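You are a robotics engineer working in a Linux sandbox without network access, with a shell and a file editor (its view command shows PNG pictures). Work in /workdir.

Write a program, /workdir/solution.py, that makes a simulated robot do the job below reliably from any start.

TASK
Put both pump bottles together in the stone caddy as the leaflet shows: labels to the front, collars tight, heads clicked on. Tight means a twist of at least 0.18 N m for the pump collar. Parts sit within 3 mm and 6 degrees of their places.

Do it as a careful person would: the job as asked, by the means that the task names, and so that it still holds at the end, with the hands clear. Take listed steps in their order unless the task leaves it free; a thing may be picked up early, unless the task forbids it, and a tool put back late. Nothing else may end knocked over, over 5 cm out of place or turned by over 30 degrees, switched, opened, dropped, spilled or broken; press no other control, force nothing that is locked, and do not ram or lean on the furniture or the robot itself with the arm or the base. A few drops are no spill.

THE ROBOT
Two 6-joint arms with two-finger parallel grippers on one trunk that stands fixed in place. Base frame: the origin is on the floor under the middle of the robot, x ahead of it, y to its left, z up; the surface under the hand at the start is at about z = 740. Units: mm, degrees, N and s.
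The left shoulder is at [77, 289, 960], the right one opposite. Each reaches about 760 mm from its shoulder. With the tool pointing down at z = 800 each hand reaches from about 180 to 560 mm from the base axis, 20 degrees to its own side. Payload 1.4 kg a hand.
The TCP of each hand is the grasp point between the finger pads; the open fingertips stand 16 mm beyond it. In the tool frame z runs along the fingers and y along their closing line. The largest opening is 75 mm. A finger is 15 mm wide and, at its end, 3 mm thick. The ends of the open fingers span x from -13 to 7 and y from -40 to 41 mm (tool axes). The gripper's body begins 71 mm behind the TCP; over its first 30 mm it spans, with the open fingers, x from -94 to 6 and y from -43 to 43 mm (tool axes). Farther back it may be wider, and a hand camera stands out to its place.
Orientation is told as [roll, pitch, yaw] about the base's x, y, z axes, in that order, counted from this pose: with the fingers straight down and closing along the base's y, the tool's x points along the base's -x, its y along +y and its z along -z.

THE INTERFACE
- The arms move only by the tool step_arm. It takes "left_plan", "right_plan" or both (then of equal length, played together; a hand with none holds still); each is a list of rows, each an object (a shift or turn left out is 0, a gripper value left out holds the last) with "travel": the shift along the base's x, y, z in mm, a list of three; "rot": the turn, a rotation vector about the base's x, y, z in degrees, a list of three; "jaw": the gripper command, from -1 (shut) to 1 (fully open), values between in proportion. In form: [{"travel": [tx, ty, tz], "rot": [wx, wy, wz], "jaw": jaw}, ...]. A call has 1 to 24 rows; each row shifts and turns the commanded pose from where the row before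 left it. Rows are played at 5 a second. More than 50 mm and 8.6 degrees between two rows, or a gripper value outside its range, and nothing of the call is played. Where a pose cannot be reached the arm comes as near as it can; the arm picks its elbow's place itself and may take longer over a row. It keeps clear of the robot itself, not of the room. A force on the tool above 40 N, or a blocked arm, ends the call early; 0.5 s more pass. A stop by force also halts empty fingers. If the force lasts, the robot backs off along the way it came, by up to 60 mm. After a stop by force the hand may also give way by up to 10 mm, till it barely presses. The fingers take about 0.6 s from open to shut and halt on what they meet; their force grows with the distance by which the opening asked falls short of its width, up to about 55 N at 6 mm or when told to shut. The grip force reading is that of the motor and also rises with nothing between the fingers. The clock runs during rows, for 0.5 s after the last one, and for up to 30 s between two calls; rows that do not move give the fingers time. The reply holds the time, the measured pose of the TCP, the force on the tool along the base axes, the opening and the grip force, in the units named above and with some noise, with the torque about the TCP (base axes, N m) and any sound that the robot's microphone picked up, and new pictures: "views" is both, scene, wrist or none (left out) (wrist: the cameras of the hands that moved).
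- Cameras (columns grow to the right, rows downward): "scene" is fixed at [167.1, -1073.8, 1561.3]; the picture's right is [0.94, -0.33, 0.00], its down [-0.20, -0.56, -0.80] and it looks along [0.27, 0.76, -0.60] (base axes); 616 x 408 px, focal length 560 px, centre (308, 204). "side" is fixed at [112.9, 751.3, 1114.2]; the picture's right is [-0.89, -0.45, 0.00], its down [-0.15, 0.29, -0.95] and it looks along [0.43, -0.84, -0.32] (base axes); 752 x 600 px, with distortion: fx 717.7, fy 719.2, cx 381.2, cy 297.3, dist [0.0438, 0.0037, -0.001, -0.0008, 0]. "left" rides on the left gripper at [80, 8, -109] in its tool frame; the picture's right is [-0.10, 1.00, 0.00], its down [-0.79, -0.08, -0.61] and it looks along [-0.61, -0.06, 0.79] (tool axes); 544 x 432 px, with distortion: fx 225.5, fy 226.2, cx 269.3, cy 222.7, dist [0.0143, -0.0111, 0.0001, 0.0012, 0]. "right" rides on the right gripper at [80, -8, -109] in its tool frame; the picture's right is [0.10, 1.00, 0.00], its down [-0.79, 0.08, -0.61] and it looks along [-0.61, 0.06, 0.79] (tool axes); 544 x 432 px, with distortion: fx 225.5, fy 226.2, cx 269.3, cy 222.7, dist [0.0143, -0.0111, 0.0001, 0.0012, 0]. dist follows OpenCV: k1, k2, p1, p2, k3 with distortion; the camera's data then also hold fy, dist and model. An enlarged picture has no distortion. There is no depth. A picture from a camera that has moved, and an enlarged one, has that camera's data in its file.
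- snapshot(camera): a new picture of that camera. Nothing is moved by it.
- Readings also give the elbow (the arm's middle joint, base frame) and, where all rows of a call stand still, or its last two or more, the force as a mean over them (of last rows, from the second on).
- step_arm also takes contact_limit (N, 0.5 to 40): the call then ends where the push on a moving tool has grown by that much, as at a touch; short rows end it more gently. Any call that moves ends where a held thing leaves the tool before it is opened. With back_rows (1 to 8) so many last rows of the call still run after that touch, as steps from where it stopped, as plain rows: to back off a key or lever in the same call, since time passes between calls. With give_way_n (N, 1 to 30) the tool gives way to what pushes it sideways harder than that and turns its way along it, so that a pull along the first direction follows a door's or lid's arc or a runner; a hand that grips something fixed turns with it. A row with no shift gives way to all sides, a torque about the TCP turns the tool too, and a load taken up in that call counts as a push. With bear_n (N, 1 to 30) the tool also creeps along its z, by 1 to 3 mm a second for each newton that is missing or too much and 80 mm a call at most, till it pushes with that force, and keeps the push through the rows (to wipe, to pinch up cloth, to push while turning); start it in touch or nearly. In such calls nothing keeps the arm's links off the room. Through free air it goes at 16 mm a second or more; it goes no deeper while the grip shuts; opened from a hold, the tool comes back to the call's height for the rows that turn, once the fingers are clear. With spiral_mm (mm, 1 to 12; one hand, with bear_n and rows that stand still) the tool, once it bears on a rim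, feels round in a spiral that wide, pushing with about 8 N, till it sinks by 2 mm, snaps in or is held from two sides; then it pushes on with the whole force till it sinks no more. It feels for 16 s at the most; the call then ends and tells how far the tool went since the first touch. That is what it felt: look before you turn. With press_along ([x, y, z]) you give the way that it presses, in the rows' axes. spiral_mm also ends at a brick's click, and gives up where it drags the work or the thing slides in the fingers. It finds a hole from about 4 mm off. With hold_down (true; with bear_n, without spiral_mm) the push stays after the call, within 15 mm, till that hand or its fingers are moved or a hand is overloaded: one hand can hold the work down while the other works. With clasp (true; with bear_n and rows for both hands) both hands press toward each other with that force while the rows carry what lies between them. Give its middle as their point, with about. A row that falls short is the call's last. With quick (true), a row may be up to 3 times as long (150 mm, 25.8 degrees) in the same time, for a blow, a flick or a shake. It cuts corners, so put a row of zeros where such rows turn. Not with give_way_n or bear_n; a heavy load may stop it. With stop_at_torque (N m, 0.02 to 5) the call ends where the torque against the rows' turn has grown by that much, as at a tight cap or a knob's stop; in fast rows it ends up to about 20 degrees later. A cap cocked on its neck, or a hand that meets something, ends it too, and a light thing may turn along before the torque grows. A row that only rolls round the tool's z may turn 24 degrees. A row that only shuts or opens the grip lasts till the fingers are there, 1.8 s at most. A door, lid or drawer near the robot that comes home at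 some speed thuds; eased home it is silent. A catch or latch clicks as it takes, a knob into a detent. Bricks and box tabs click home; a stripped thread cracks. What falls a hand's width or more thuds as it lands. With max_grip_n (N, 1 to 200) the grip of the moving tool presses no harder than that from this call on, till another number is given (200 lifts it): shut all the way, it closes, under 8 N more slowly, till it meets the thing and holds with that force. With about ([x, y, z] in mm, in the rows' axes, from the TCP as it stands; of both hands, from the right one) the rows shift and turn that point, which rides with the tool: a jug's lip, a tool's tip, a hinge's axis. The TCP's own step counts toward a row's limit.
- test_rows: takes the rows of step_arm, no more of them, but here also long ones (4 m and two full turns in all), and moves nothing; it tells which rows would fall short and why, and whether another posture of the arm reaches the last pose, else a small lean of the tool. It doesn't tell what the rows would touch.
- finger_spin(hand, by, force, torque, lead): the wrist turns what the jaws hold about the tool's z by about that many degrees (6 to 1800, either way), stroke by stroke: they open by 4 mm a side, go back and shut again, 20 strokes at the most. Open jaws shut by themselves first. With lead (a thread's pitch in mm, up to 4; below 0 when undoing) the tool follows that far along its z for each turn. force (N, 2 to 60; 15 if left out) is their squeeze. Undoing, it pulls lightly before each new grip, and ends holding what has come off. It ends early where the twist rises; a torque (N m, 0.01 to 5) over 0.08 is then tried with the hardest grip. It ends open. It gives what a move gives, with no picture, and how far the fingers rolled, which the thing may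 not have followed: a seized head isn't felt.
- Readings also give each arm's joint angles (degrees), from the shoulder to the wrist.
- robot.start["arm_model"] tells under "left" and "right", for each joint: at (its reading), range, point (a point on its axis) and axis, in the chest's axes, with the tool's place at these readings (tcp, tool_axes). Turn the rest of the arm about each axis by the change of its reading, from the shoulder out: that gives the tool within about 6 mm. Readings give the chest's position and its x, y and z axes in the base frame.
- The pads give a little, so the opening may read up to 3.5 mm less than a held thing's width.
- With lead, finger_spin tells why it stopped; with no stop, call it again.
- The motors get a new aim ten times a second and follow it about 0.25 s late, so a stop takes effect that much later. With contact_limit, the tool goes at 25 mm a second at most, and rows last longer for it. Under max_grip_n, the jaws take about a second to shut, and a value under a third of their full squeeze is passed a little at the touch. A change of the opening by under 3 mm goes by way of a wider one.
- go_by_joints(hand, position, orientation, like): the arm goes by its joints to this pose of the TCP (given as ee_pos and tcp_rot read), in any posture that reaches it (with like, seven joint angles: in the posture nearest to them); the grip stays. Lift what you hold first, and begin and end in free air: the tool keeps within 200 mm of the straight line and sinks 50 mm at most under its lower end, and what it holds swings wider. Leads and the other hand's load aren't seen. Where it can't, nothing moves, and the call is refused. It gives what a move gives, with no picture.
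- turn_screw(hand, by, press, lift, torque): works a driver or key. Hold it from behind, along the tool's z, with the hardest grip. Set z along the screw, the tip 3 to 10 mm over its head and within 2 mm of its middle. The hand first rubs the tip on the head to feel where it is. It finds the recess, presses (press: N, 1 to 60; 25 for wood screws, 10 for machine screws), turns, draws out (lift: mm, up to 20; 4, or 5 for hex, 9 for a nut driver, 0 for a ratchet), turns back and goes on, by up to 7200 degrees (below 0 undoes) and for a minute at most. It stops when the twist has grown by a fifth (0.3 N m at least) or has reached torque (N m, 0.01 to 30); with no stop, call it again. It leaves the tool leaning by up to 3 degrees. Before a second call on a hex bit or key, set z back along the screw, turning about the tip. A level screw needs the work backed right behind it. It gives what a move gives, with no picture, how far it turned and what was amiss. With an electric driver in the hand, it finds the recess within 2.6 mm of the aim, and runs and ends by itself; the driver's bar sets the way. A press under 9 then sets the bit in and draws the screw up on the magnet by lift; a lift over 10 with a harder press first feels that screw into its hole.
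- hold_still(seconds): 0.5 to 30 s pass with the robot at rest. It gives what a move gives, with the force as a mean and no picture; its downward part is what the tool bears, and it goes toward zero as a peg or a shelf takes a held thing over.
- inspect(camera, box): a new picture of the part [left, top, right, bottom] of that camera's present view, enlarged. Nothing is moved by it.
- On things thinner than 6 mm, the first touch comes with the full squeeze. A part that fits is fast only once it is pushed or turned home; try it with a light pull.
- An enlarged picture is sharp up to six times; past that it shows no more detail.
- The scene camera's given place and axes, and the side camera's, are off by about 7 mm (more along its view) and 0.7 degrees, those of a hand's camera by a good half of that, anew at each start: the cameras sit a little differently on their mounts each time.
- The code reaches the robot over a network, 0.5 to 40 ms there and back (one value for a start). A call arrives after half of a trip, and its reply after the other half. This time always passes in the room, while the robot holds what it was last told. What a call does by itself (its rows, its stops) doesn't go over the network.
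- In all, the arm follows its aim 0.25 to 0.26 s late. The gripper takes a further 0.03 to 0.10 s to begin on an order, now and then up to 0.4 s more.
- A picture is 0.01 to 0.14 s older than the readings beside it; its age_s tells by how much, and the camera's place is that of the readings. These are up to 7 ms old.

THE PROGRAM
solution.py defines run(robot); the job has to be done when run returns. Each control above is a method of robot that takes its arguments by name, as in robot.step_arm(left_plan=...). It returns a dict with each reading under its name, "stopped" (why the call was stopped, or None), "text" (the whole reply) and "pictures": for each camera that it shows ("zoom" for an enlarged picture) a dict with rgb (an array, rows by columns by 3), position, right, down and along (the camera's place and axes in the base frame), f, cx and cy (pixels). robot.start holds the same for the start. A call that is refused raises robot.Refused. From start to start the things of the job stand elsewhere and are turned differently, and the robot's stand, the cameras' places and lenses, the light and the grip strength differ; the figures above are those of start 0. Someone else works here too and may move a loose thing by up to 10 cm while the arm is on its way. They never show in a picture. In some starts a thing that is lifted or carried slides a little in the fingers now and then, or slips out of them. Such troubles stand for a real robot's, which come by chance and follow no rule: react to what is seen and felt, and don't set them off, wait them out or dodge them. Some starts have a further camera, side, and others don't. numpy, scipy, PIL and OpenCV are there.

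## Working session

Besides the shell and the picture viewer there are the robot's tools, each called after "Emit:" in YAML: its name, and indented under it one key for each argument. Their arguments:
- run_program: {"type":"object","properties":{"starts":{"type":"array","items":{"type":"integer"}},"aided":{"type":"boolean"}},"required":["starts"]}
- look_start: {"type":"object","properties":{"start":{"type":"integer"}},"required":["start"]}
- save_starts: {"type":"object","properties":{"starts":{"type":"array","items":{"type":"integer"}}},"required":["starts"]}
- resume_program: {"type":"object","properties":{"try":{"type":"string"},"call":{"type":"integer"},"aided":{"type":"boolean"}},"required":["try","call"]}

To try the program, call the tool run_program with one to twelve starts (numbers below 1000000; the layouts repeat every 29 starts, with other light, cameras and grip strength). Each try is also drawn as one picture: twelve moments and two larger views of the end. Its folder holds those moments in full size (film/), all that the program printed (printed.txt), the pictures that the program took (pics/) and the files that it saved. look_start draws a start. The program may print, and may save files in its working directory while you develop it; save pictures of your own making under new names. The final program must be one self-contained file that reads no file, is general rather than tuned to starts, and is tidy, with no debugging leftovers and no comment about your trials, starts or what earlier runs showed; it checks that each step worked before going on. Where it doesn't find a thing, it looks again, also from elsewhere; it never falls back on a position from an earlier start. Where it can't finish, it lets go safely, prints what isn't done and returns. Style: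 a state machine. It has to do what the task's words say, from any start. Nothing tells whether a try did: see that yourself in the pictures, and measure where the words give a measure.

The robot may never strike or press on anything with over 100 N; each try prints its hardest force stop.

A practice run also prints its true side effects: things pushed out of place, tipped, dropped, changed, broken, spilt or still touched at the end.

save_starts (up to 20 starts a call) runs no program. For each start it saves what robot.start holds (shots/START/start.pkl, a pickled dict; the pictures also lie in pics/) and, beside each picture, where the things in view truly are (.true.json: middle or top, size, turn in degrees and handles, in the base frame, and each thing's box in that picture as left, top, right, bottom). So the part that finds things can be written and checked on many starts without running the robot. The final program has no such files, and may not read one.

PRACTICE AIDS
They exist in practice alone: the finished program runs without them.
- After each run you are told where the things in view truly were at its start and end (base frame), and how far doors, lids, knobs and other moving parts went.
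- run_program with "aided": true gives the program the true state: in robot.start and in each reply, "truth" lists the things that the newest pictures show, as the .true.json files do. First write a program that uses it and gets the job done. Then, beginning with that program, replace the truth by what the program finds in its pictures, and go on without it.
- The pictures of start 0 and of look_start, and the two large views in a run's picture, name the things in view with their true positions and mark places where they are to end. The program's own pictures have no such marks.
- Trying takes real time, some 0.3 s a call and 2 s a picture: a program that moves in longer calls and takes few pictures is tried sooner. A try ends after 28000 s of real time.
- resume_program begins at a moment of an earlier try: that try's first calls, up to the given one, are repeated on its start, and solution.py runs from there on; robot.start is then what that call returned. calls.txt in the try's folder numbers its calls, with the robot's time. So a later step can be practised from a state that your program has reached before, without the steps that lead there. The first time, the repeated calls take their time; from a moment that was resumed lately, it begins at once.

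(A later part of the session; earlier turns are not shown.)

```bash
cd /workdir && sed -n 1,300p src/70_job.py
```

```text
# ---------------------------------------------------------------------------- the job

STAND_WEIGHT, STAND_PACE = 5.0, 0.3
THREAD_PITCH, THREAD_TURN, TIGHT_HEIGHT, TIGHT_TORQUE = 2.0, 1100.0, 96.0, 0.3
SURVEY_POSTURES = np.array([(-22.0, -25, 100, 84, 0, 0), (-12, 5, 70, 82, 0, 0)])
PATIENCE, SEARCHES = 40, 10


class Job:
    """The state machine. Each state is a method that returns the next one; a setback leads to recover.

    The stacks hold what is in place in each pocket, from the bottle up, and side names the one that is worked on.
    Fast are the collars found tight and the heads found clicked on and facing front. Patience runs out over the
    attempts since the last step forward.
    """

    def __init__(self, robot):
        self.robot, self.scene = robot, Scene(robot.start)
        self.rig = Rig(robot, self.scene)
        self.eyes = Eyes(self.rig, self.scene)
        self.finder, self.planner = Finder(self.eyes), Planner(self.scene)
        self.stacks, self.fast, self.clicked = {side: [] for side in BOTTLES}, set(), set()
        self.views = list(itertools.product(self.scene.arms, SURVEY_POSTURES))
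        self.arm, self.side, self.move, self.part = self.scene.arms[0], BOTTLES[0], None, None
        self.patience, self.searches, self.sought = PATIENCE, 0, None

    def run(self):
        state = self.begin
        while state:
            try:
                state = state()
            except (Setback, self.robot.Refused) as setback:
                print(f"Setback in {state.__name__}: {setback}.")
                self.patience -= 1
                self.planner.unrest += 0.5
                state = self.recover if self.patience > 0 else self.finish

    # ---- helpers

    @property
    def stack(self):
        return self.stacks[self.side]

    @property
    def socket(self):
        return self.stack[0] if self.stack else self.scene.pockets[self.side]

    @property
    def front(self):
        """The heading in the socket that counts as the front: midway between those of the bottle and the caddy."""
        return -heading(self.socket.local[:3, X]) / 2

    @property
    def cameras(self):
        return [self.arm.camera] + self.scene.fixed_cameras

    def awaited(self, side):
        """The kind of part that comes next on this side."""
        return (side, *PUMP_PARTS, None)[len(self.stacks[side])]

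    def host(self, thing):
        """What the part goes into or onto."""
        return [self.scene.pockets[self.side].parent, *self.stack][FITTINGS[thing.kind].host]

    def height(self, thing):
        return (inv(self.socket.pose) @ thing.pose)[2, 3]

    def askew(self, head):
        return abs(heading(head.local[:3, X]) - self.front)

    def advance(self):
        self.patience, self.planner.unrest = PATIENCE, 0.0

    def go(self, arm, joints, gap=None):
        self.arm = arm
        pace = 1.0 if not arm.held else STAND_PACE if arm.held.kind == "stand" else 0.7
        self.rig.drive(arm, self.planner.route(arm, joints, gap or arm.gap), pace, gap)

    def travel(self, arm, joints, gap=None):
        """Takes the other arm out of the way, and this one to the posture."""
        other = self.scene.other(arm)
        if abs(other.joints - other.rest).max() > 3:
            self.go(other, other.rest)
        self.go(arm, joints, gap)

    def lift(self):
        """Straight up, and with a part in the hand so far that it is out of any bottle below."""
        thing = self.arm.held
        height = SKIM + 5 if thing and thing.kind == "stand" else HOVER
        for pocket in self.scene.pockets.values() if thing and thing.kind in FITTINGS else ():
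            x, y, z = apply(inv(pocket.pose) @ self.arm.tool.pose, PAD)
            if math.hypot(x, y) < 40:
                height = max(HOVER / 2, FITTINGS[thing.kind].clear + self.move.hold.height + 18 - z)
        self.rig.rise(self.arm, height)

    def release(self):
        """Lets go, and takes the fingers off the thing."""
        arm, hold = self.arm, self.move.hold
        self.rig.open(arm, hold.width + 0.85 * hold.room)
        self.part, arm.held = arm.held, None
        self.part.attach(None)
        self.rig.rise(arm, HOVER + 30 * (self.part.kind == "collar"))

    def sees(self, thing):
        """Whether the hand's camera sees the thing in its place; if it cannot tell, it looks from nearby."""
        arm, posture = self.arm, self.arm.joints
        seen = self.eyes.seek(arm, thing)
        if seen is None:
            self.go(arm, self.planner.peek(arm, thing.middle))
            seen = self.eyes.seek(arm, thing)
            if seen:
                self.go(arm, posture)
        return seen

    def lose(self, thing, reason):
        """Forgets a thing that is not where it should be."""
        for arm in self.scene.arms:
            arm.held = None if arm.held is thing else arm.held
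        for stack in self.stacks.values():
            stack[:] = [part for part in stack if part is not thing]
        thing.attach(None)
        thing.trust, self.finder.unseen[:] = 0, 1
        return Setback(f"the {thing.kind} {reason}")

    # ---- looking round

    def begin(self):
        """Clears the view of the fixed cameras, and finds what they show."""
        for arm in self.scene.arms:
            self.eyes.find_fingers(arm, Picture(arm.camera, self.robot.start["pictures"][arm.name]))
            self.rig.drive(arm, [arm.rest])
        pictures = [self.rig.picture(camera) for camera in self.scene.fixed_cameras]
        for picture in pictures:
            self.finder.place_leaflet(picture)
        for picture in pictures:
            self.finder.scan(picture)
        return self.survey

    def survey(self):
        """Looks down at one more part of the table."""
        arm, posture = self.views.pop(0)
        self.travel(arm, posture * (SIDE[arm.name], 1, 1, 1, 1, 1))
        picture = self.rig.picture(arm.camera)
        self.finder.scan(picture)
        self.finder.place_leaflet(picture)
        return self.take_stock

    def take_stock(self):
        """Goes on looking till the whole kit is found, or what is missing has been sought for long enough."""
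        if self.views:
            return self.survey
        self.patience -= 1
        if self.patience <= 0:
            return self.finish
        if self.scene.missing() != self.sought:
            self.sought, self.searches = self.scene.missing(), 0
        if (self.sought and self.searches < SEARCHES) or "caddy" in self.sought or self.scene.unread():
            return self.search
        if not self.planner.table:
            places = np.array([thing.middle[:2] for thing in self.scene.known(*LOOKS) if thing.trust > 1])
            self.planner.table = places.min(0) - (0, 60), places.max(0)
        return self.choose

    def search(self):
        """Looks from a new place: at a face that may be lettered, or for a thing that is missing."""
        self.searches += 1
        if self.searches % 5 == 4:
            return self.peer
        unread = next(iter(self.scene.unread()), None)
        if unread:
            lettering, placed = LETTERING[unread.kind], unread.pose @ spin(Z, self.planner.random.choice(unread.fronts))
            target, normal = apply(placed, lettering.points.mean((0, 1))), placed[:3, :3] @ lettering.normal
        else:
            target, normal = self.finder.likeliest(self.scene.lost(*self.sought)), UP
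        self.travel(*self.planner.viewpoint(target, normal), FULL_GAP)
        self.finder.scan(self.rig.picture(self.arm.camera))
        return self.take_stock

    def peer(self):
        """Looks whether a missing part has got into a place that awaits it.

        A spring cannot be seen there; one that was lost right over it counts as inside till the piston tells.
        """
        for side in BOTTLES:
            self.side, kind = side, self.awaited(side)
            over = any(norm((thing.middle - self.socket.pose[:3, 3])[:2]) < 20 for thing in self.scene.lost(kind))
            if kind in self.sought and (kind != "spring" or (over and self.searches > 5)):
                self.part = self.scene.enlist(kind)
                self.part.local = self.socket.pose
                self.look_at_socket(kind)
                if self.is_in_socket(self.part):
                    self.part.trust = FULL_TRUST
                    return self.confirm
                self.part.attach(None)
        return self.take_stock

    def look_at_socket(self, kind):
        target = apply(self.socket.pose, [0, 0, FITTINGS[kind].release + BLOCKS[kind][-1].top])
        self.travel(*self.planner.viewpoint(target), FULL_GAP)

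    # ---- deciding

    def choose(self):
        """Makes fast what is in place, fetches what the bottles would be in the way of, then takes the next part."""
        for side, stack in self.stacks.items():
            if stack and stack[-1].kind in ("collar", "head") and stack[-1] not in self.fast:
                self.side, top = side, stack[-1]
                return self.tighten if top.kind == "collar" else self.start(cheapest(
                    self.planner.fitting(top, picks, self.socket.pose) for picks in self.planner.all_picks(top)))
        level = min(map(len, self.stacks.values()))
        sides = sorted((side for side in BOTTLES if len(self.stacks[side]) == level),
                       key=lambda side: -self.scene.pockets[side].pose[0, 3])
        self.side, done = sides[0], level > len(PUMP_PARTS)
        move = cheapest(self.planner.plan(thing, self.socket.pose, thing.kind == self.awaited(self.side))
                        for thing in self.scene.loose(*PUMP_PARTS)
                        if level <= PUMP_PARTS.index(thing.kind) + 1 and self.planner.is_awkward(thing))
        home = self.scene.stand_goal()
        if not move and home is not None and (done or self.patience == PATIENCE - 1):
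            move = self.planner.homeward(self.scene.best("stand"), home, done)
        if move or done:
            return self.start(move) if move else self.review
        options = [(np.inf, self.side, None)]
        for side in sides:
            self.side = side
            moves = [self.planner.plan(thing, self.socket.pose, True) for thing in self.scene.loose(self.awaited(side))]
            options += [(move.cost + FULL_TRUST - move.thing.trust, side, move) for move in moves if move]
            if any(cost < EASY for cost, _, _ in options):
                break
        _, self.side, move = min(options, key=lambda option: option[0])
        return self.start(move)

    def start(self, move):
        self.move = move
        return self.approach if move else self.search

    # ---- taking and putting

    def approach(self):
        """Takes the open fingers round the thing, looking at it on the way down."""
        _, arm, thing, hold, grip, _, _ = self.move
        planned, rocking = thing.middle, 2.5 * (thing.kind == "barrel")
        self.travel(arm, arm.joints_for(aloft(thing.pose @ grip, HOVER)), hold.width + hold.room)
        thing.unsettle((1.5, 1.5, 0, rocking, rocking, 1.5))
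        if not self.sees(thing):
            raise self.lose(thing, "is not where it was")
        if norm(thing.middle - planned) > 12:
            return self.take_stock
        self.rig.glide(arm, aloft(thing.pose @ grip, HOVER - 12))
        if hold != HOLDS[thing.kind][0] or thing.kind == "stand":
            self.eyes.look(arm.camera, thing)
            self.rig.settle(arm, aloft(thing.pose @ grip, HOVER / 2))
        self.rig.glide(arm, aloft(thing.pose @ grip, 3))
        thing.unsettle((0.5, 0.5, 0, 0, 0, 0.5))
        if self.eyes.look(arm.camera, thing)[0] is False:
            raise self.lose(thing, "is not between the fingers")
        self.rig.settle(arm, thing.pose @ grip, tries=2)
        return self.grasp

    def grasp(self):
        _, arm, thing, hold, _, _, _ = self.move
        self.rig.grip(arm, hold.force)
        if not (arm.gap > 3 if hold.rough else -4.5 < arm.gap - hold.width < 2.5):
            self.rig.open(arm, hold.width + hold.room)
            thing.unsettle((4, 4, 0, 0, 0, 6))
            raise Setback(f"the fingers did not close on the {thing.kind}")
        if thing.kind == "stand":
            self.rig.load(arm, STAND_WEIGHT, thing.middle)
        arm.held, thing.trust = thing, FULL_TRUST
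        self.scene.anchor()
        thing.attach(arm.tool)
        axis = thing.local[:3, Z]
        thing.local = pose(swing(axis, axis * (1, hold.rough, 1)), PAD) @ shift(*-PAD) @ thing.local
        thing.loosen((0.7, 1.5, 0.7, 2, 3, 2), arm.tool.pose @ shift(*PAD))
        thing.loosen((0, 0, 0, 0, 0, 3.5))
        if thing in self.stack:
            self.eyes.find_held(arm)
            return self.press
        self.lift()
        self.eyes.find_held(arm)
        return self.carry

    def carry(self):
        """Takes the part over its goal; if it sits otherwise in the fingers than planned, the plan is made anew."""
        _, arm, thing, hold, grip, goal, final = self.move
        gripped = shift(z=hold.height)
        if goal is None or norm(unscrew(inv(gripped) @ grip @ thing.local @ gripped)) > 7:
            self.patience -= 1
            move = self.planner.replan(self.move, self.socket.pose)
            if not move or self.patience <= 0:
                raise Setback(f"there is no place for the {thing.kind} in this grip")
            self.move = move
            return self.carry
        low_way = self.planner.skim(arm, thing, grip, goal) if thing.kind == "stand" else None
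        if low_way is None:
            self.travel(arm, arm.joints_for(aloft(goal @ grip, FITTINGS[thing.kind].clear + 18 if final else HOVER)))
        else:
            self.rig.drive(arm, low_way, STAND_PACE)
        before = thing.local
        if not self.eyes.find_held(arm) and final:
            self.move = self.move._replace(goal=None, final=False)
```

```bash
cd /workdir && sed -n 300,561p src/70_job.py
```

```text
            self.move = self.move._replace(goal=None, final=False)
            return self.carry
        if norm(rotvec(inv(before) @ thing.local)) > 5:
            return self.carry
        return self.insert if final else self.set_down

    def set_down(self):
        _, arm, thing, _, _, goal, _ = self.move
        self.rig.settle(arm, aloft(goal @ inv(thing.local), 7), tries=2)
        thing.loosen((1, 0.2, 1, 0.3, 2, 0.3), arm.tool.pose @ shift(*PAD))
        self.eyes.look(arm.camera, thing)
        self.rig.glide(arm, shift(z=-0.8) @ goal @ inv(thing.local), 0.1, touching=True)
        if thing.kind == "stand":
            self.rig.load(arm, -STAND_WEIGHT, thing.middle)
        self.release()
        thing.put(None, resting(thing.kind, thing.settled()[1], thing.middle), (3, 3, 0.3, 0.3, 0.3, 4))
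        if not self.sees(thing):
            raise self.lose(thing, "did not stay where it was put")
        return self.take_stock

    # ---- fitting

    def over_socket(self, height, offset=(0, 0), sway=0.0):
        """The tool pose that holds the part at this height, in line with the mouth of its host till it is in."""
        thing = self.arm.held
        host, back = self.host(thing), inv(self.socket.pose)
        mouth = apply(back @ host.pose, [0, 0, host.blocks[-1].top])[:2] * (host.kind != "caddy")
        mouth *= np.clip((height - FITTINGS[thing.kind].gate + 16) / 8, 0, 1)
        turn = self.front if thing.kind in FACING else heading((back @ self.move.goal)[:3, X])
        return self.socket.pose @ shift(*(mouth + offset), height) @ spin(Z, turn + sway) @ inv(thing.local)

    def line_up(self, height, cameras):
        """Sees the part and its host in the same pictures, and holds the one over the other."""
        arm, thing = self.arm, self.arm.held
        host = self.host(thing)
        others = [part for part in self.stack[:2] if part is not host]
        self.rig.glide(arm, self.over_socket(height + 3))
        thing.loosen((0.5, 0.1, 0.5, 0.3, 1, 0.3), arm.tool.pose @ shift(*PAD))
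        verdicts = [self.eyes.look(camera, host, thing, *others[1:], also=others[:1]) for camera in cameras]
        for part, seen in zip((host, thing), zip(*verdicts)):
            if verdict(seen) is False:
                part.unsettle((0.8, 0.8, 0.6, 0.3, 0.3, 0.3))
                raise Setback(f"the {part.kind} is not seen where it should be")
        self.rig.settle(arm, self.over_socket(height))

    def circle_down(self, top, bottom, snags):
        """Lowers the part, circling so that it finds its way in; it ends in the middle.

        After snags it goes more slowly and in wider circles, and a bottle is turned to and fro as well.
        """
        kind, count = self.arm.held.kind, 24 if snags else 12
        turns = np.arange(1, count + 1) * 2 * math.pi / 4.4
        offsets = (0.5 + 0.6 * snags) * np.c_[np.cos(turns), np.sin(turns)] * (turns < turns[-1])[:, None]
        sways = min(3 * snags, 7) * (kind in BOTTLES) * np.sin(np.linspace(0, 4 * math.pi, count + 1)[1:])
        tools = [self.over_socket(*step) for step in zip(np.linspace(top, bottom, count + 1)[1:], offsets, sways)]
        self.rig.trace(self.arm, tools, 2.5 * (kind == "head"))

    def insert(self):
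        """Lowers the part bit by bit; where it sits on a rim it is lifted, lined up again and circled more widely."""
        thing, caddy = self.arm.held, self.scene.pockets[self.side].parent
        fitting = FITTINGS[thing.kind]
        caddy.unsettle((1, 1, 0, 0, 0, 0.5))
        self.line_up(fitting.clear + 12, self.cameras[:1])
        height, snags = fitting.gate + 3, 0
        self.line_up(height, self.cameras)
        for _ in range(12):
            lower = max(height - (7.5 if snags else 9), fitting.release)
            last = lower == fitting.release
            self.circle_down(height, lower, snags)
            caddy.unsettle((snags, snags, 0, 0, 0, snags / 2))
            if self.height(thing) < lower + 3 + last * min(snags, 2) and (thing.kind != "head" or self.click()):
                if last:
                    self.release()
                    return self.confirm
                height, snags = lower, 0
            elif snags < 4:
                height, snags = fitting.gate + 3 if thing.kind == "head" else self.height(thing) + 2.5, snags + 1
                thing.loosen((0.5, 0.2, 0.5, 1.5, 2.5, 1.5), self.arm.tool.pose @ shift(*PAD))
                thing.loosen((0, 0, 0, 0, 0, 3))
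                self.line_up(height, self.cameras[::-1])
            else:
                break
        raise Setback(f"the {thing.kind} does not go in")

    def click(self):
        """Pushes the held head straight down its stem, harder and harder; True once it is heard to snap on."""
        arm, head = self.arm, self.arm.held
        self.rig.glide(arm, self.over_socket(self.height(head)), 0.3, touching=True)
        for force in range(4, 30, 3):
            if head in self.clicked or self.rig.snapped:
                break
            self.rig.push(arm, arm.joints_for(self.over_socket(self.height(head))), -force, head.pose[:3, 3])
        self.rig.drive(arm, [arm.joints_for(self.over_socket(self.height(head)))], 0.2, touching=True)
        if self.rig.snapped:
            self.clicked.add(head)
        return head in self.clicked

    def press(self):
        """Turns a head that is on its stem to the front, and clicks it on if it is not yet."""
        self.click()
        self.release()
        return self.confirm

    def is_in_socket(self, thing, heights=None):
        """Measures how the part sits; False if it is not seen. A spring in its place is hidden by the barrel."""
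        fitting = FITTINGS[thing.kind]
        heights = heights or [*np.arange(fitting.seat, fitting.gate + 4, 4)] + [SUNK_HEIGHT] * (thing.kind == "piston")
        seen = self.eyes.gauge(self.cameras, thing, self.socket, heights, self.stack[:1] or [self.host(thing)])
        return bool(seen) or (thing.kind == "spring" and self.height(thing) < fitting.seat + 1)

    def is_seated(self, thing):
        return (abs(self.height(thing) - FITTINGS[thing.kind].seat) < (8 if thing.kind == "head" else 4)
                and angle(thing.pose[:3, Z], self.socket.pose[:3, Z]) < 6)

    def confirm(self):
        """Sees whether the part has come to rest in its place; if it seems not, looks again from elsewhere."""
        thing = self.part
        if not (self.is_in_socket(thing) and self.is_seated(thing)):
            thing.attach(None)
            self.look_at_socket(thing.kind)
            if not self.is_in_socket(thing):
                raise self.lose(thing, "is not seen in its place")
        if thing not in self.stack:
            if not self.is_seated(thing):
                thing.attach(None)
                if thing.kind == "piston" and self.height(thing) < SUNK_HEIGHT + 5:
                    raise self.lose(self.stack[-1], "is not under its piston")
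                raise Setback(f"the {thing.kind} does not sit right")
            if thing.kind in BOTTLES and self.finder.is_misread(self.cameras, thing):
                thing.attach(None)
                thing.fronts = all_fronts(thing)
                raise Setback(f"the label of the {thing.kind} bottle is not at the front")
            self.stack.append(thing)
            self.advance()
        if thing.kind == "head" and self.askew(thing) < 3 and (
                thing in self.clicked or self.height(thing) < FITTINGS["head"].seat + 1.2):
            self.fast.add(thing)
        return self.take_stock

    def twist(self, arc, at, degrees, torque, pace):
        """Turns the collar stroke by stroke along the arc of grips, from the one that the open hand is at.

        Returns the grip that the hand ends at, how far the collar turned, and whether the torque stopped it.
        """
        arm, hold, turned = self.arm, HOLDS["collar"][0], 0.0
        step = rotvec(arc[1] @ inv(arc[0]))[2]
        while True:
            falls = [shift(z=TIGHT_HEIGHT + 2.5 + THREAD_PITCH * step * index / 360) for index in range(len(arc))]
            postures = arm.joints_for(self.socket.pose @ falls @ arc)
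            self.rig.drive(arm, postures[at::-1])
            self.rig.settle(arm, arm.tool_at(postures[0]), tries=2)
            self.rig.grip(arm, hold.force)
            if abs(arm.gap - hold.width) > 3:
                raise Setback("the fingers did not close on the collar")
            last = min(len(arc), 1 + math.ceil((degrees - turned) / abs(step)))
            stopped = self.rig.drive(arm, postures[1:last], pace, touching=True, stop_at_torque=torque)
            at = norm(postures - arm.joints, axis=1).argmin()
            turned += abs(step) * (at if stopped else last - 1)
            self.rig.open(arm, hold.width + hold.room)
            if stopped or turned >= degrees - 1:
                return at, turned, "torque" in str(stopped)

    def tighten(self):
        """Screws the collar down till it holds the torque twice over; one that binds too high is undone again."""
        collar, hold = self.stack[-1], HOLDS["collar"][0]
        arm, arc, entries = self.planner.stroke(collar, self.socket.pose @ shift(z=TIGHT_HEIGHT + 2.5))

        def around(index, above):
            return self.socket.pose @ shift(z=TIGHT_HEIGHT + 2.5 + above) @ arc[index]

        self.travel(arm, arm.joints_for(around(entries[0], 70)), hold.width + hold.room)
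        self.scene.pockets[self.side].parent.unsettle((1, 1, 0, 0, 0, 0.5))
        for above in (35, 0):
            if not verdict(self.eyes.look(arm.camera, self.socket, collar)):
                raise Setback("the collar is not seen where it should be")
            self.rig.glide(arm, around(entries[0], above))
        self.eyes.look(arm.camera, collar)
        at, turned, tight = entries[0], 0.0, False
        for _ in range(4):
            if not tight and turned < 1.4 * THREAD_TURN:
                at, more, stopped = self.twist(arc, at, 1.5 * THREAD_TURN - turned, TIGHT_TORQUE, 0.8)
                at, last, tight = self.twist(arc, at, 24, TIGHT_TORQUE + 0.05, 0.2) if stopped else (at, 0, False)
                turned += more + last
        high = self.is_in_socket(collar, [TIGHT_HEIGHT, TIGHT_HEIGHT + 4]) and self.height(collar) > TIGHT_HEIGHT + 1.8
        if tight and high:
            at = len(arc) - 1 - self.twist(arc[::-1], len(arc) - 1 - at, turned + 120, 2 * TIGHT_TORQUE, 0.6)[0]
        way_out = entries[abs(entries - at).argmin()]
        way_back = np.linspace(at, way_out, 1 + abs(at - way_out)).round().astype(int)
        self.rig.drive(arm, arm.joints_for(around(way_back, 0)))
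        self.rig.rise(arm, 70)
        if high or not tight:
            raise Setback("the collar did not come down tight")
        self.fast.add(collar)
        self.advance()
        return self.take_stock

    # ---- ending

    def recover(self):
        """Gets the hand clear, and takes stock of what it holds and of what lies where."""
        arm, caddy = self.arm, self.scene.best("caddy")
        self.rig.relax(arm)
        self.rig.play(arm, [{}])
        if arm.held and arm.gap < EMPTY_GAP:
            self.lose(arm.held, "left the hand")
        if not arm.held and arm.squeezing:
            self.rig.open(arm, arm.gap + 12)
        self.lift()
        if caddy:
            caddy.unsettle((3, 3, 0, 0, 0, 1.5))
            if verdict([self.eyes.look(camera, caddy)[0] for camera in self.cameras]) is False:
                caddy.unsettle((12, 12, 0, 0, 0, 5))
                caddy.trust *= bool(verdict([self.eyes.look(camera, caddy)[0] for camera in self.cameras]))
        for camera in self.cameras[::-1]:
            self.finder.scan(self.rig.picture(camera))
        if not arm.held:
            return self.take_stock
        ready = self.eyes.find_held(arm) and self.scene.best("caddy") and not self.scene.unread()
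        self.move = self.move._replace(goal=None, final=self.move.final and ready and self.planner.unrest < 1.5)
        return self.carry

    def review(self):
        """A last look at both bottles, with the hands out of the way."""
        self.travel(self.arm, self.arm.rest, FULL_GAP)
        for side, (bottle, *_, head) in self.stacks.items():
            self.side = side
            head.unsettle((0.3, 0.3, 1, 0, 0, 2))
            seen = verdict([self.eyes.look(camera, head, bottle)[0] for camera in self.scene.fixed_cameras])
            if seen and self.askew(head) > 4.2:
                self.fast.remove(head)
                return self.take_stock
        return self.finish

    def finish(self):
        """Puts down what is held, takes the hands away, and tells what is not done."""
        for arm in (self.arm, self.scene.other(self.arm)):
            with contextlib.suppress(Setback, self.robot.Refused):
                if arm.held:
                    self.let_go(arm)
            with contextlib.suppress(Setback, self.robot.Refused):
                self.go(arm, arm.rest)
        undone = [f"the {kind} is not in place on the {side} side" for side, stack in self.stacks.items()
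                  for kind in ("bottle", *PUMP_PARTS)[len(stack):]]
        undone += [f"the {part.kind} of the {side} bottle is not fast" for side, stack in self.stacks.items()
                   for part in stack if part.kind in ("collar", "head") and part not in self.fast]
        if self.scene.stand_goal() is not None:
            undone.append("the stand is not back in its place")
        print("Not done: " + "; ".join(undone) + "." if undone else "Both pump bottles are put together.")

    def let_go(self, arm):
        """Lowers the held thing, over a free place if one can be reached, till it touches down."""
        with contextlib.suppress(Setback):
            move = self.planner.replan(self.move._replace(goal=None, final=False), None)
            if move:
                self.travel(arm, arm.joints_for(aloft(move.goal @ move.grip, HOVER)))
        clearance = apply(arm.held.pose, arm.held.shape.points)[:, 2].min() - TABLE
        self.rig.glide(arm, shift(z=-clearance) @ arm.tool.pose, touching=True, contact_limit=20)
        self.release()


def run(robot):
    Job(robot).run()
```

```bash
cd /workdir && cat src/55_plan.py
```

```text
# ---------------------------------------------------------------------------- planning

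# A way to hold a thing: the height and the width at which it is gripped, the squeeze, how far the fingertips reach
# past that point, how much wider the fingers open, and how far the closing line may turn away from its x axis.
# A rough hold closes level, however the thing lies, at y in its frame; it only serves to get it out of a corner.
Hold = namedtuple("Hold", "height width force depth room skew rough y", defaults=[8, 14, 90, False, 0])
BOTTLE_HOLDS = [Hold(103.5, 34, 55), Hold(102, 34, 55, 5, 10), Hold(102, 34, 55, 8, 34, rough=True)]

# The first hold is the usual one, the others are for tight places. The stand is taken by its two holes.
HOLDS = {
    "amber": BOTTLE_HOLDS,
    "green": BOTTLE_HOLDS,
    "barrel": [Hold(96, 32.4, 50), Hold(96, 32.4, 50, 5, 10), Hold(76, 26.1, 50, 5, 10), Hold(46, 5.7, 50, 6, 12),
               Hold(25, 5.7, 50, 5, 12), Hold(9, 5.7, 50, 4, 12), Hold(12, 5.7, 50, 3, 24, rough=True),
               Hold(82, 26.1, 50, 8, 36, rough=True)],
    "spring": [Hold(22, 16.8, 10), Hold(22, 16.8, 10, 5, 10), Hold(23.5, 16.8, 10, 3.5, 10),
               Hold(13, 16.8, 4, 6, 22, rough=True)],
    "piston": [Hold(35, 11.2, 25), Hold(42, 11.2, 25, 6, 10), Hold(5, 19.3, 25, 6, 10),
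               Hold(24, 11.2, 15, 5, 48, rough=True)],
    "collar": [Hold(13, 41.4, 30), Hold(13, 41.4, 30, 5, 10), Hold(13, 41.4, 20, 8, 18, rough=True)],
    "head": [Hold(18, 34, 55, 8, 14, 30), Hold(18, 34, 55, 8, 10, 45), Hold(14, 34, 55, 7, 10, 45),
             Hold(14, 34, 20, 8, 16, rough=True), Hold(15, 34, 20, 8, 36, rough=True, y=-9)],
    "stand": [Hold(75, 50.5, 200, 8, 16.5, 0)],
}

# Heights of a part's foot above that of its bottle: when it is clear of what it goes into, when it meets the
# narrowest place on its way, when it is let go, and when it has come to rest. Then what it goes into, counted
# from the caddy up. A piston with no spring under it sinks to SUNK_HEIGHT.
Fitting = namedtuple("Fitting", "clear gate release seat host")
FITTINGS = {
    "amber": Fitting(24, 24, 0, 0, 0),
    "green": Fitting(24, 24, 0, 0, 0),
    "barrel": Fitting(108, 48, 25, 14, 1),
    "spring": Fitting(120, 120, 110, 82, 2),
    "piston": Fitting(120, 120, 109, 108, 2),
    "collar": Fitting(156, 131, 101.5, 101.5, 4),
    "head": Fitting(156, 156, 152, 144.6, 4),
}
SUNK_HEIGHT = 82.0
TOPPLING = {"head": [(0.55, -0.835, 0), (-0.55, -0.835, 0)]}  # set down on its spout, a head falls on its side
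FACING = BOTTLES + ("head",)
GRIP_TURNS, GRIP_LEANS = np.meshgrid(np.arange(0, 360, 6.0), np.r_[-156:157:6, 56, 58, 63], indexing="ij")
HOVER, SKIM = 40.0, 15.0
TRAVEL_ROOM = 28.0
JOINT_LEVERS = np.array([8.0, 8, 6, 4, 3, 2])
EASY, AWKWARD = 6.0, 9.0
HANDY_PLACES = [(380, -300), (380, 300), (330, 0), (460, -400), (460, 380), (440, -540)]

# Grips are tool poses in the thing's frame. A final move takes the thing to its place in a bottle or the caddy.
Picks = namedtuple("Picks", "arm hold grips costs")
Move = namedtuple("Move", "cost arm thing hold grip goal final")


@functools.lru_cache
def approaches(depth):
    """The closing line crosses the z axis at each turn, and the fingers lean about that line."""
    pad = shift(depth - FINGER_FRONT - 0.5, 0, depth - FINGER[0, 0])
    return spin(Z, GRIP_TURNS + 90) @ TOOL_DOWN @ spin(Y, -GRIP_LEANS) @ pad


def grips(hold, placed):
    return shift(0, hold.y, hold.height) @ (inv(pose(placed)) if hold.rough else np.eye(4)) @ approaches(hold.depth)


def poor_view(grip):
    """The cost of how badly the hand's camera sees the foot of a thing in this grip."""
    lean = np.degrees(np.arctan2(-grip[..., Z, X], -grip[..., Z, Z]))
    return ((lean - 20) / 50) ** 2 + 4 * np.exp(-((lean + 33) / 18) ** 2)


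def shortfall(value, comfortable, least):
    """A cost that rises from nothing at a comfortable value to one at the least that will do."""
    return np.where(value < least, np.inf, (np.maximum(comfortable - value, 0) / (comfortable - least)) ** 2)


def cheapest(moves):
    return min((move for move in moves if move and np.isfinite(move.cost)), key=lambda move: move.cost, default=None)


class Planner:
    """Chooses grips, places and ways.

    Table holds two corners of the part of it that may be used. Unrest adds chance to the costs, so that a grip
    that failed is not tried over and over.
    """

    def __init__(self, scene):
        self.scene, self.random = scene, np.random.default_rng(0)
        self.table, self.unrest = None, 0.0

    def strain(self, arm, tools, lift, gap, obstacles):
        """How near the arm comes to its limits, to obstacles and to the resting hand at each tool pose and above it.

        An open fingertip may brush the table, which the soft arm gives way to.
        """
        joints = arm.joints_for(np.array([aloft(tools, height) for height in (0, lift / 2, lift)]))
        tips = place_balls(tools, hand_balls(round(gap))[:TIP_BALLS])
        cost = 4 * shortfall(arm.leeway(joints).min(0), 20, 2)
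        cost += 3 * shortfall((tips[..., 2] - tips[..., 3]).min(-1) - TABLE, 4, -3.5)
        able = np.isfinite(cost)
        if able.any():
            balls, other = arm.balls(joints[:, able], gap), self.scene.other(arm)
            obstacles = obstacles + [other.berth(other.rest)]
            cost[able] += shortfall(self.scene.distances(balls[..., :TIP_BALLS, :], obstacles, 0).min((0, 2)), 5, 0.5)
            cost[able] += 4 * shortfall(self.scene.distances(balls[..., TIP_BALLS:, :], obstacles).min((0, 2)), 10, 1)
        return cost

    def screening(self, cameras, target, obstacles):
        """From nothing to one, how much the obstacles hide the target from a camera at each of these poses."""
        line = np.linspace(target, cameras[..., :3, 3], 16, axis=-2)
        room = self.scene.distances(np.concatenate([line, 0 * line[..., :1]], -1), obstacles, 0).min(-1)
        return np.clip(0.4 - room / 16, 0, 1)

    def grip_costs(self, arm, thing, hold, placed, obstacles, lift=HOVER):
        tools = placed @ grips(hold, placed)
        allowed = (abs(wrap(2 * GRIP_TURNS)) <= 2 * hold.skew) & (tools[..., Z, Z] < 0.3)
        cost, itself = np.where(allowed, 0, np.inf), [(placed, thing.blocks)]
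        if thing.kind == "stand":
            cost, itself = cost + 8 * shortfall(28 - abs(GRIP_LEANS - 21), 22, 0), []
        cost[allowed] += self.strain(arm, tools[allowed], lift, hold.width + hold.room, obstacles + itself)
        able = np.isfinite(cost)
        cameras = np.array([aloft(tools[able], height) for height in (0, HOVER)]) @ arm.camera.local
        cost[able] += 1.5 * self.screening(cameras, apply(placed, [0, 0, hold.height]), obstacles).sum(0)
        for waves in (GRIP_LEANS / 20, 4 * GRIP_TURNS * DEG):
            cost += self.unrest * (1 + np.sin(waves + self.random.uniform(0, 2 * math.pi))) / 2
        return cost + 4 * tools[..., Z, Y] ** 2 + (wrap(2 * GRIP_TURNS) / 80) ** 2 * (hold.skew < 90)

    def picks(self, thing, placed, obstacles, holds):
        """The grips that can take the thing from a pose; of a round thing, only the best at each lean."""
        found = []
        for arm, hold in itertools.product(self.scene.arms, holds):
            cost = self.grip_costs(arm, thing, hold, placed, obstacles)
            cost += 1.5 * math.sqrt(HOLDS[thing.kind].index(hold)) + EASY * hold.rough
            keep = np.isfinite(cost) & ((cost == cost.min(0)) | (thing.kind in FACING))
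            if keep.any():
                found.append(Picks(arm, hold, grips(hold, placed)[keep], cost[keep]))
        return found

    def all_picks(self, thing, ignore=None):
        return self.picks(thing, thing.pose, self.scene.obstacles([thing, ignore]), HOLDS[thing.kind])

    def is_awkward(self, thing):
        """Whether the thing would be hard to take once the bottles are in the way."""
        usual = self.picks(thing, thing.pose, self.scene.lasting(), HOLDS[thing.kind][:1])
        return all(picks.costs.min() > 4 for picks in usual)

    def fitting(self, thing, picks, socket):
        """The best way to take the part to its place with one of these grips."""
        fitting = FITTINGS[thing.kind]
        goals = socket @ spin(Z, np.arange(0, 360, 360 if thing.kind in FACING else 10))
        lowered = goals @ shift(z=fitting.release)
        cost = picks.costs + poor_view(picks.grips) + self.strain(
            picks.arm, lowered[:, None] @ picks.grips, fitting.clear - fitting.release + 18,
            picks.hold.width + picks.hold.room, self.scene.obstacles([thing]))
        goal, grip = np.unravel_index(cost.argmin(), cost.shape)
        return Move(cost[goal, grip], picks.arm, thing, picks.hold, picks.grips[grip], goals[goal], True)

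    def putting(self, thing, picks, goal):
        """The best way to put the thing down at the goal with one of these grips.

        The stand is heavy for its grip, so its way should be short and close to the table. Its two ends look
        alike, so it is never turned far enough for them to be mixed up.
        """
        arm, hold, all_grips, cost = picks
        cost = cost + self.strain(arm, goal @ all_grips, HOVER, hold.width + hold.room, self.scene.obstacles([thing]))
        grip = all_grips[cost.argmin()]
        if thing.kind == "stand" and cost.min() < np.inf:
            cost += norm(unscrew(inv(goal) @ thing.pose)) / 200 + EASY * (self.skim(arm, thing, grip, goal) is None)
            cost += 4 * shortfall(90 - self.scene.stand_turn(goal), 55, 20)
        return Move(cost.min(), arm, thing, hold, grip, goal, False)

    def rocking(self, stand, all_picks, goal):
        """The best way to put the stand at the goal; where need be it is set on an edge, to rock onto its foot."""
        moves = []
        for tilt in range(-20, 21, 4):
            attitude = spin(Z, heading(goal[:3, X])) @ spin(X, tilt)
            placed = resting("stand", attitude, goal[:3, 3] + apply(attitude, stand.shape.middle))
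            moves += [self.putting(stand, picks._replace(costs=picks.costs + abs(tilt) / 2), placed)
                      for picks in all_picks]
        return cheapest(moves)

    def homeward(self, stand, home, urgent):
        """The best way to put the stand back; if there is none and it is urgent, to a place from which there is."""
        all_picks, obstacles = self.all_picks(stand), self.scene.obstacles([stand])
        stops = (place for place in self.free_places(stand, stand.pose, [])
                 if self.rocking(stand, self.picks(stand, place, obstacles, HOLDS["stand"]), home))
        direct = self.rocking(stand, all_picks, home)
        if direct or not urgent:
            return direct
        return cheapest(self.putting(stand, picks, place) for place in stops for picks in all_picks)

    def skim(self, arm, thing, grip, goal):
        """Postures that take a thing straight to the goal just above the table; None if that way is not free."""
        start, end = (placed @ shift(*thing.shape.middle) for placed in (thing.pose, goal))
        middles = [start @ screw(part * unscrew(inv(start) @ end)) for part in np.linspace(0, 1, 16)]
        way = np.array([resting(thing.kind, middle, middle[:3, 3], TABLE + SKIM) for middle in middles])
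        obstacles = self.scene.obstacles([thing])
        room = self.scene.distances(place_balls(way, thing.balls), obstacles, 0).min(1)
        able = self.strain(arm, way @ grip, 0, FULL_GAP, obstacles).max() < np.inf
        return arm.joints_for(way @ grip) if able and room.min() > min(10, room[0] - 1, room[-1] - 1) else None

    def free_places(self, thing, attitude, keep_off):
        """Poses on the table, in several parts of it and at several turns, with room around them."""
        (near, right), (_, left) = self.table
        wishes = HANDY_PLACES + [thing.middle[:2]] * (thing.kind == "stand")
        spots = box(np.arange(near, max(601, wishes[-1][0]), 20), np.arange(right, left, 20), [0])
        obstacles = self.scene.obstacles([thing]) + self.scene.lasting() + keep_off
        for turn in range(0, 360, 30):
            placed = resting(thing.kind, spin(Z, turn) @ attitude, np.zeros(2))
            points = spots[:, None] + apply(placed, thing.balls[:, :3])
            room = np.min([block_distance(apply(inv(frame), points), block) - thing.balls[:, 3]
                           for frame, blocks in obstacles for block in blocks], axis=(0, 2))
            cramped = 200 * shortfall(room, 60, 12) + 100 * shortfall(points[..., 0].min(1) - near, 40, 0)
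            if np.isfinite(cramped).any():
                for spot in {np.argmin(cramped + norm(spots[:, :2] - wish, axis=1)) for wish in wishes}:
                    yield shift(*spots[spot]) @ placed

    def detour(self, thing, all_picks, socket, keep_off=()):
        """The best way to put the thing down where it can be gripped anew, and taken on to the socket if given.

        Where it cannot be taken on at once, it is best put where the next grip can come nearest to its top.
        A bottle whose label is not yet found is stood up.
        """
        present, attitude = thing.settled()
        downs = RESTS[thing.kind] + TOPPLING.get(thing.kind, [])
        attitudes = [attitude] + [pose(swing(unit(down), -UP)) for down in downs if down[Z] < present[Z]]
        moves = [cheapest(self.putting(thing, picks, goal) for picks in all_picks)
                 for attitude in (attitudes if thing.is_read or socket is None else attitudes[-1:])
                 for goal in self.free_places(thing, attitude, list(keep_off))]
        best, obstacles = None, self.scene.obstacles([thing]) + self.scene.lasting()
        for move in sorted(filter(None, moves), key=lambda each: each.cost):
            if socket is None:
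                return move
            if best and move.cost + 2.5 > best.cost:
                break
            following = self.picks(thing, move.goal, obstacles, HOLDS[thing.kind][:3 if move.goal[Z, Z] < -0.9 else 1])
            onward = cheapest(self.fitting(thing, picks, socket) for picks in following)
            regrips = [(picks.costs + angle(picks.grips[:, :3, Z], -UP) / 5).min() for picks in following]
            rest = onward.cost + 1.5 if onward else min(regrips, default=50) + 2 * AWKWARD
            best = cheapest([best, move._replace(cost=move.cost + rest)])
        return best

    def onward(self, thing, all_picks, socket, due):
        """The best move with one of these grips: straight to the socket if the part is due and that is easy."""
        direct = cheapest(self.fitting(thing, picks, socket) for picks in all_picks
                          if due and thing.is_read and not picks.hold.rough)
        return direct if direct and direct.cost < EASY else cheapest([direct, self.detour(thing, all_picks, socket)])

    def clearing(self, thing, blocker):
        """The best way to move another thing out of the way, with the cost of the grip that this allows."""
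        freed = self.all_picks(thing, blocker)
        if not freed:
            return None
        arm, hold, all_grips, costs = min(freed, key=lambda picks: picks.costs.min())
        balls = arm.balls(arm.joints_for(thing.pose @ all_grips[costs.argmin()]), hold.width + hold.room)
        keep_off = [(shift(*ball[:3]), [post(ball[3], -ball[3], ball[3])]) for ball in balls if ball[3] > 11]
        move = self.detour(blocker, self.all_picks(blocker), None, keep_off)
        return move and move._replace(cost=costs.min() + 0.2 * move.cost + (blocker.kind == "stand"))

    def plan(self, thing, socket, due):
        """The next move that gets a loose part on its way."""
        picks = self.all_picks(thing)
        least = min((each.costs.min() for each in picks), default=np.inf)
        if least > EASY:
            clearing = cheapest(self.clearing(thing, other) for other in self.scene.loose()
                                if other is not thing and norm(other.middle - thing.middle) < 280)
            if clearing and clearing.cost + 2 < least:
                return clearing._replace(cost=clearing.cost + AWKWARD)
        return self.onward(thing, picks, socket, due)

    def replan(self, move, socket):
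        """The best move for the held thing as it sits in the fingers; at the worst it is put down as it hangs."""
        _, arm, thing, hold, _, goal, final = move
        picks = Picks(arm, hold, inv(thing.local)[None], np.zeros(1))
        if thing.kind == "stand":
            return (goal is not None and self.rocking(thing, [picks], goal)) or self.detour(thing, [picks], None)
        return self.onward(thing, [picks], socket, final) or cheapest(
            self.putting(thing, picks, place) for place in self.free_places(thing, TOOL_DOWN @ thing.local, []))

    def stroke(self, thing, placed):
        """The arm and the grips, in their order, for the longest easy clockwise turn of a thing about its axis.

        With them come the numbers of those grips that are best entered and left from above.
        """
        best, obstacles = (0, None, None), self.scene.obstacles([thing])
        hold, count = HOLDS[thing.kind][0], len(GRIP_TURNS)
        for arm in self.scene.arms:
            cost = self.grip_costs(arm, thing, hold, placed, obstacles, 10)
            entering = self.grip_costs(arm, thing, hold, placed, obstacles, 70)
            for first, lean in np.argwhere(cost < EASY):
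                turns = (first - np.arange(count)) % count
                worst = np.maximum.accumulate(cost[turns, lean])
                worth = np.arange(count) * np.maximum.accumulate(entering[turns, lean] < np.inf) / (
                    1 + (worst / 4) ** 2 + ((GRIP_LEANS[0, lean] - 15) / 60) ** 2)
                if worth.max() > best[0]:
                    turns = turns[:worth.argmax() + 1]
                    entries = np.flatnonzero(entering[turns, lean] < entering[turns, lean].min() + 1.5)
                    best = (worth.max(), arm, grips(hold, placed)[turns, lean], entries)
        if not best[0]:
            raise Setback(f"no hand can turn the {thing.kind}")
        return best[1:]

    def lookout(self, candidates, target, normal):
        """Of arms with postures and their costs, the best free one that sees a point on a face with this normal."""
        options, obstacles = [], self.scene.obstacles()
        screens = self.scene.obstacles([thing for thing in self.scene.known() if norm(thing.middle - target) < 1])
        for arm, joints, cost in candidates:
            cameras = arm.tool_at(joints) @ arm.camera.local
            seen, rays = apply(inv(cameras), [target])[:, 0], cameras[:, :3, 3] - target
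            cost += (angle(rays, normal) / 50) ** 2 + ((norm(rays, axis=1) - 260) / 150) ** 2
            cost += (angle(seen, (0, -0.4, 1)) / 20) ** 4 + shortfall(arm.leeway(joints), 20, 5)
            best, other = np.argsort(cost)[:80], self.scene.other(arm)
            balls = arm.balls(joints[best], FULL_GAP)
            free = self.scene.distances(balls, obstacles + [other.berth(other.rest)], TABLE + 40).min(1) > 30
            cost = cost[best] + 20 * self.screening(cameras[best], target + 0.04 * rays[best], screens)
            options += [(each, arm, posture) for each, posture in zip(cost[free], joints[best][free])]
        best = min(options, key=lambda option: option[0], default=[np.inf])
        if best[0] == np.inf:
            raise Setback("there is no place to look from")
        return best[1:]

    def viewpoint(self, target, normal=UP):
        """An arm and a posture, anywhere, from which to look at the target."""
        candidates = []
        for arm in self.scene.arms:
            joints = self.random.uniform((-50, -30, 30, 110, -60, -90), (50, 70, 140, 220, 60, 90), (4000, 6))
            joints[:, 0] += heading(target - SHOULDER[arm.name])
            joints[:, 3] -= joints[:, 1] + joints[:, 2]
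            candidates.append((arm, joints, 0))
        return self.lookout(candidates, target, normal)

    def peek(self, arm, target):
        """A posture near the arm's present one from which to look at the target."""
        steps = self.random.normal(size=(4000, 6))
        joints = arm.joints + steps * (8, 15, 20, 20, 20, 25)
        return self.lookout([(arm, joints, 0.3 * (steps ** 2).sum(1))], target, UP)[1]

    def route(self, arm, goal, gap):
        """Postures that lead to the goal clear of everything, by a road map whose edges are tested when needed."""
        cargo, other = arm.held, self.scene.other(arm)
        obstacles = self.scene.obstacles([cargo]) + [other.berth(other.joints)]
        neighbour = other.balls(other.joints, other.gap)
        neighbour = neighbour[neighbour[:, 3] > 11]
        ends = np.array([arm.joints, goal])

        def tilts(joints):
            return angle((arm.tool_at(joints) @ cargo.local)[..., :3, Z], UP)

        def room(joints):
            balls = arm.balls(joints, gap, cargo)
            big = balls[:, balls[0, :, 3] > 11][:, ::2, None]
            apart = (norm(big[..., :3] - neighbour[:, :3], axis=-1) - big[..., 3] - neighbour[:, 3]).min((1, 2))
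            free = np.minimum(self.scene.distances(balls, obstacles).min(1), apart - 20)
            if cargo and cargo.kind not in PUMP_PARTS:
                free[tilts(joints) > tilts(ends).max() + 25] = -np.inf
            return free

        def is_free(joints):
            away = norm((joints[:, None] - ends) * JOINT_LEVERS, axis=2)
            return room(joints) >= np.minimum(TRAVEL_ROOM, (end_room - 1 + 0.15 * away).min(1))

        end_room = room(ends)
        along = np.linspace(*ends, 5)
        tools = arm.tool_at(along)
        if cargo:
            upright = (tools @ cargo.local)[:, :3, Z]
            for tool, axis, wanted in zip(tools, upright, np.linspace(upright[0], upright[-1], 5)):
                tool[:3, :3] = swing(axis, wanted) @ tool[:3, :3]
        raised = arm.joints_for(np.array([shift(z=lift) @ tools for lift in (30, 70, 120, 180)])).reshape(-1, 6)
        scattered = self.random.normal(np.repeat(along, 16, 0) - (0, 15, 0, 0, 0, 0), (10, 15, 20, 20, 20, 20))
        nodes = np.vstack([raised, scattered, arm.rest])
        nodes = nodes[arm.leeway(nodes) > 1]
        nodes = np.vstack([ends, nodes[is_free(nodes)]])
        lengths = norm((nodes[:, None] - nodes) * JOINT_LEVERS, axis=2) + 60
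        tested = set()
        for _ in range(400):
            following = dijkstra(lengths, indices=1, return_predecessors=True)[1]
            if following[0] < 0:
                break
            path = [0]
            while path[-1] != 1:
                path.append(following[path[-1]])
            for a, b in zip(path, path[1:]):
                if (a, b) not in tested and not is_free(np.linspace(nodes[a], nodes[b], int(lengths[a, b] / 18))).all():
                    lengths[a, b] = lengths[b, a] = np.inf
                    break
                tested.add((a, b))
            else:
                return nodes[path[1:]]
        raise Setback(f"the {arm.name} arm has no free way")
```

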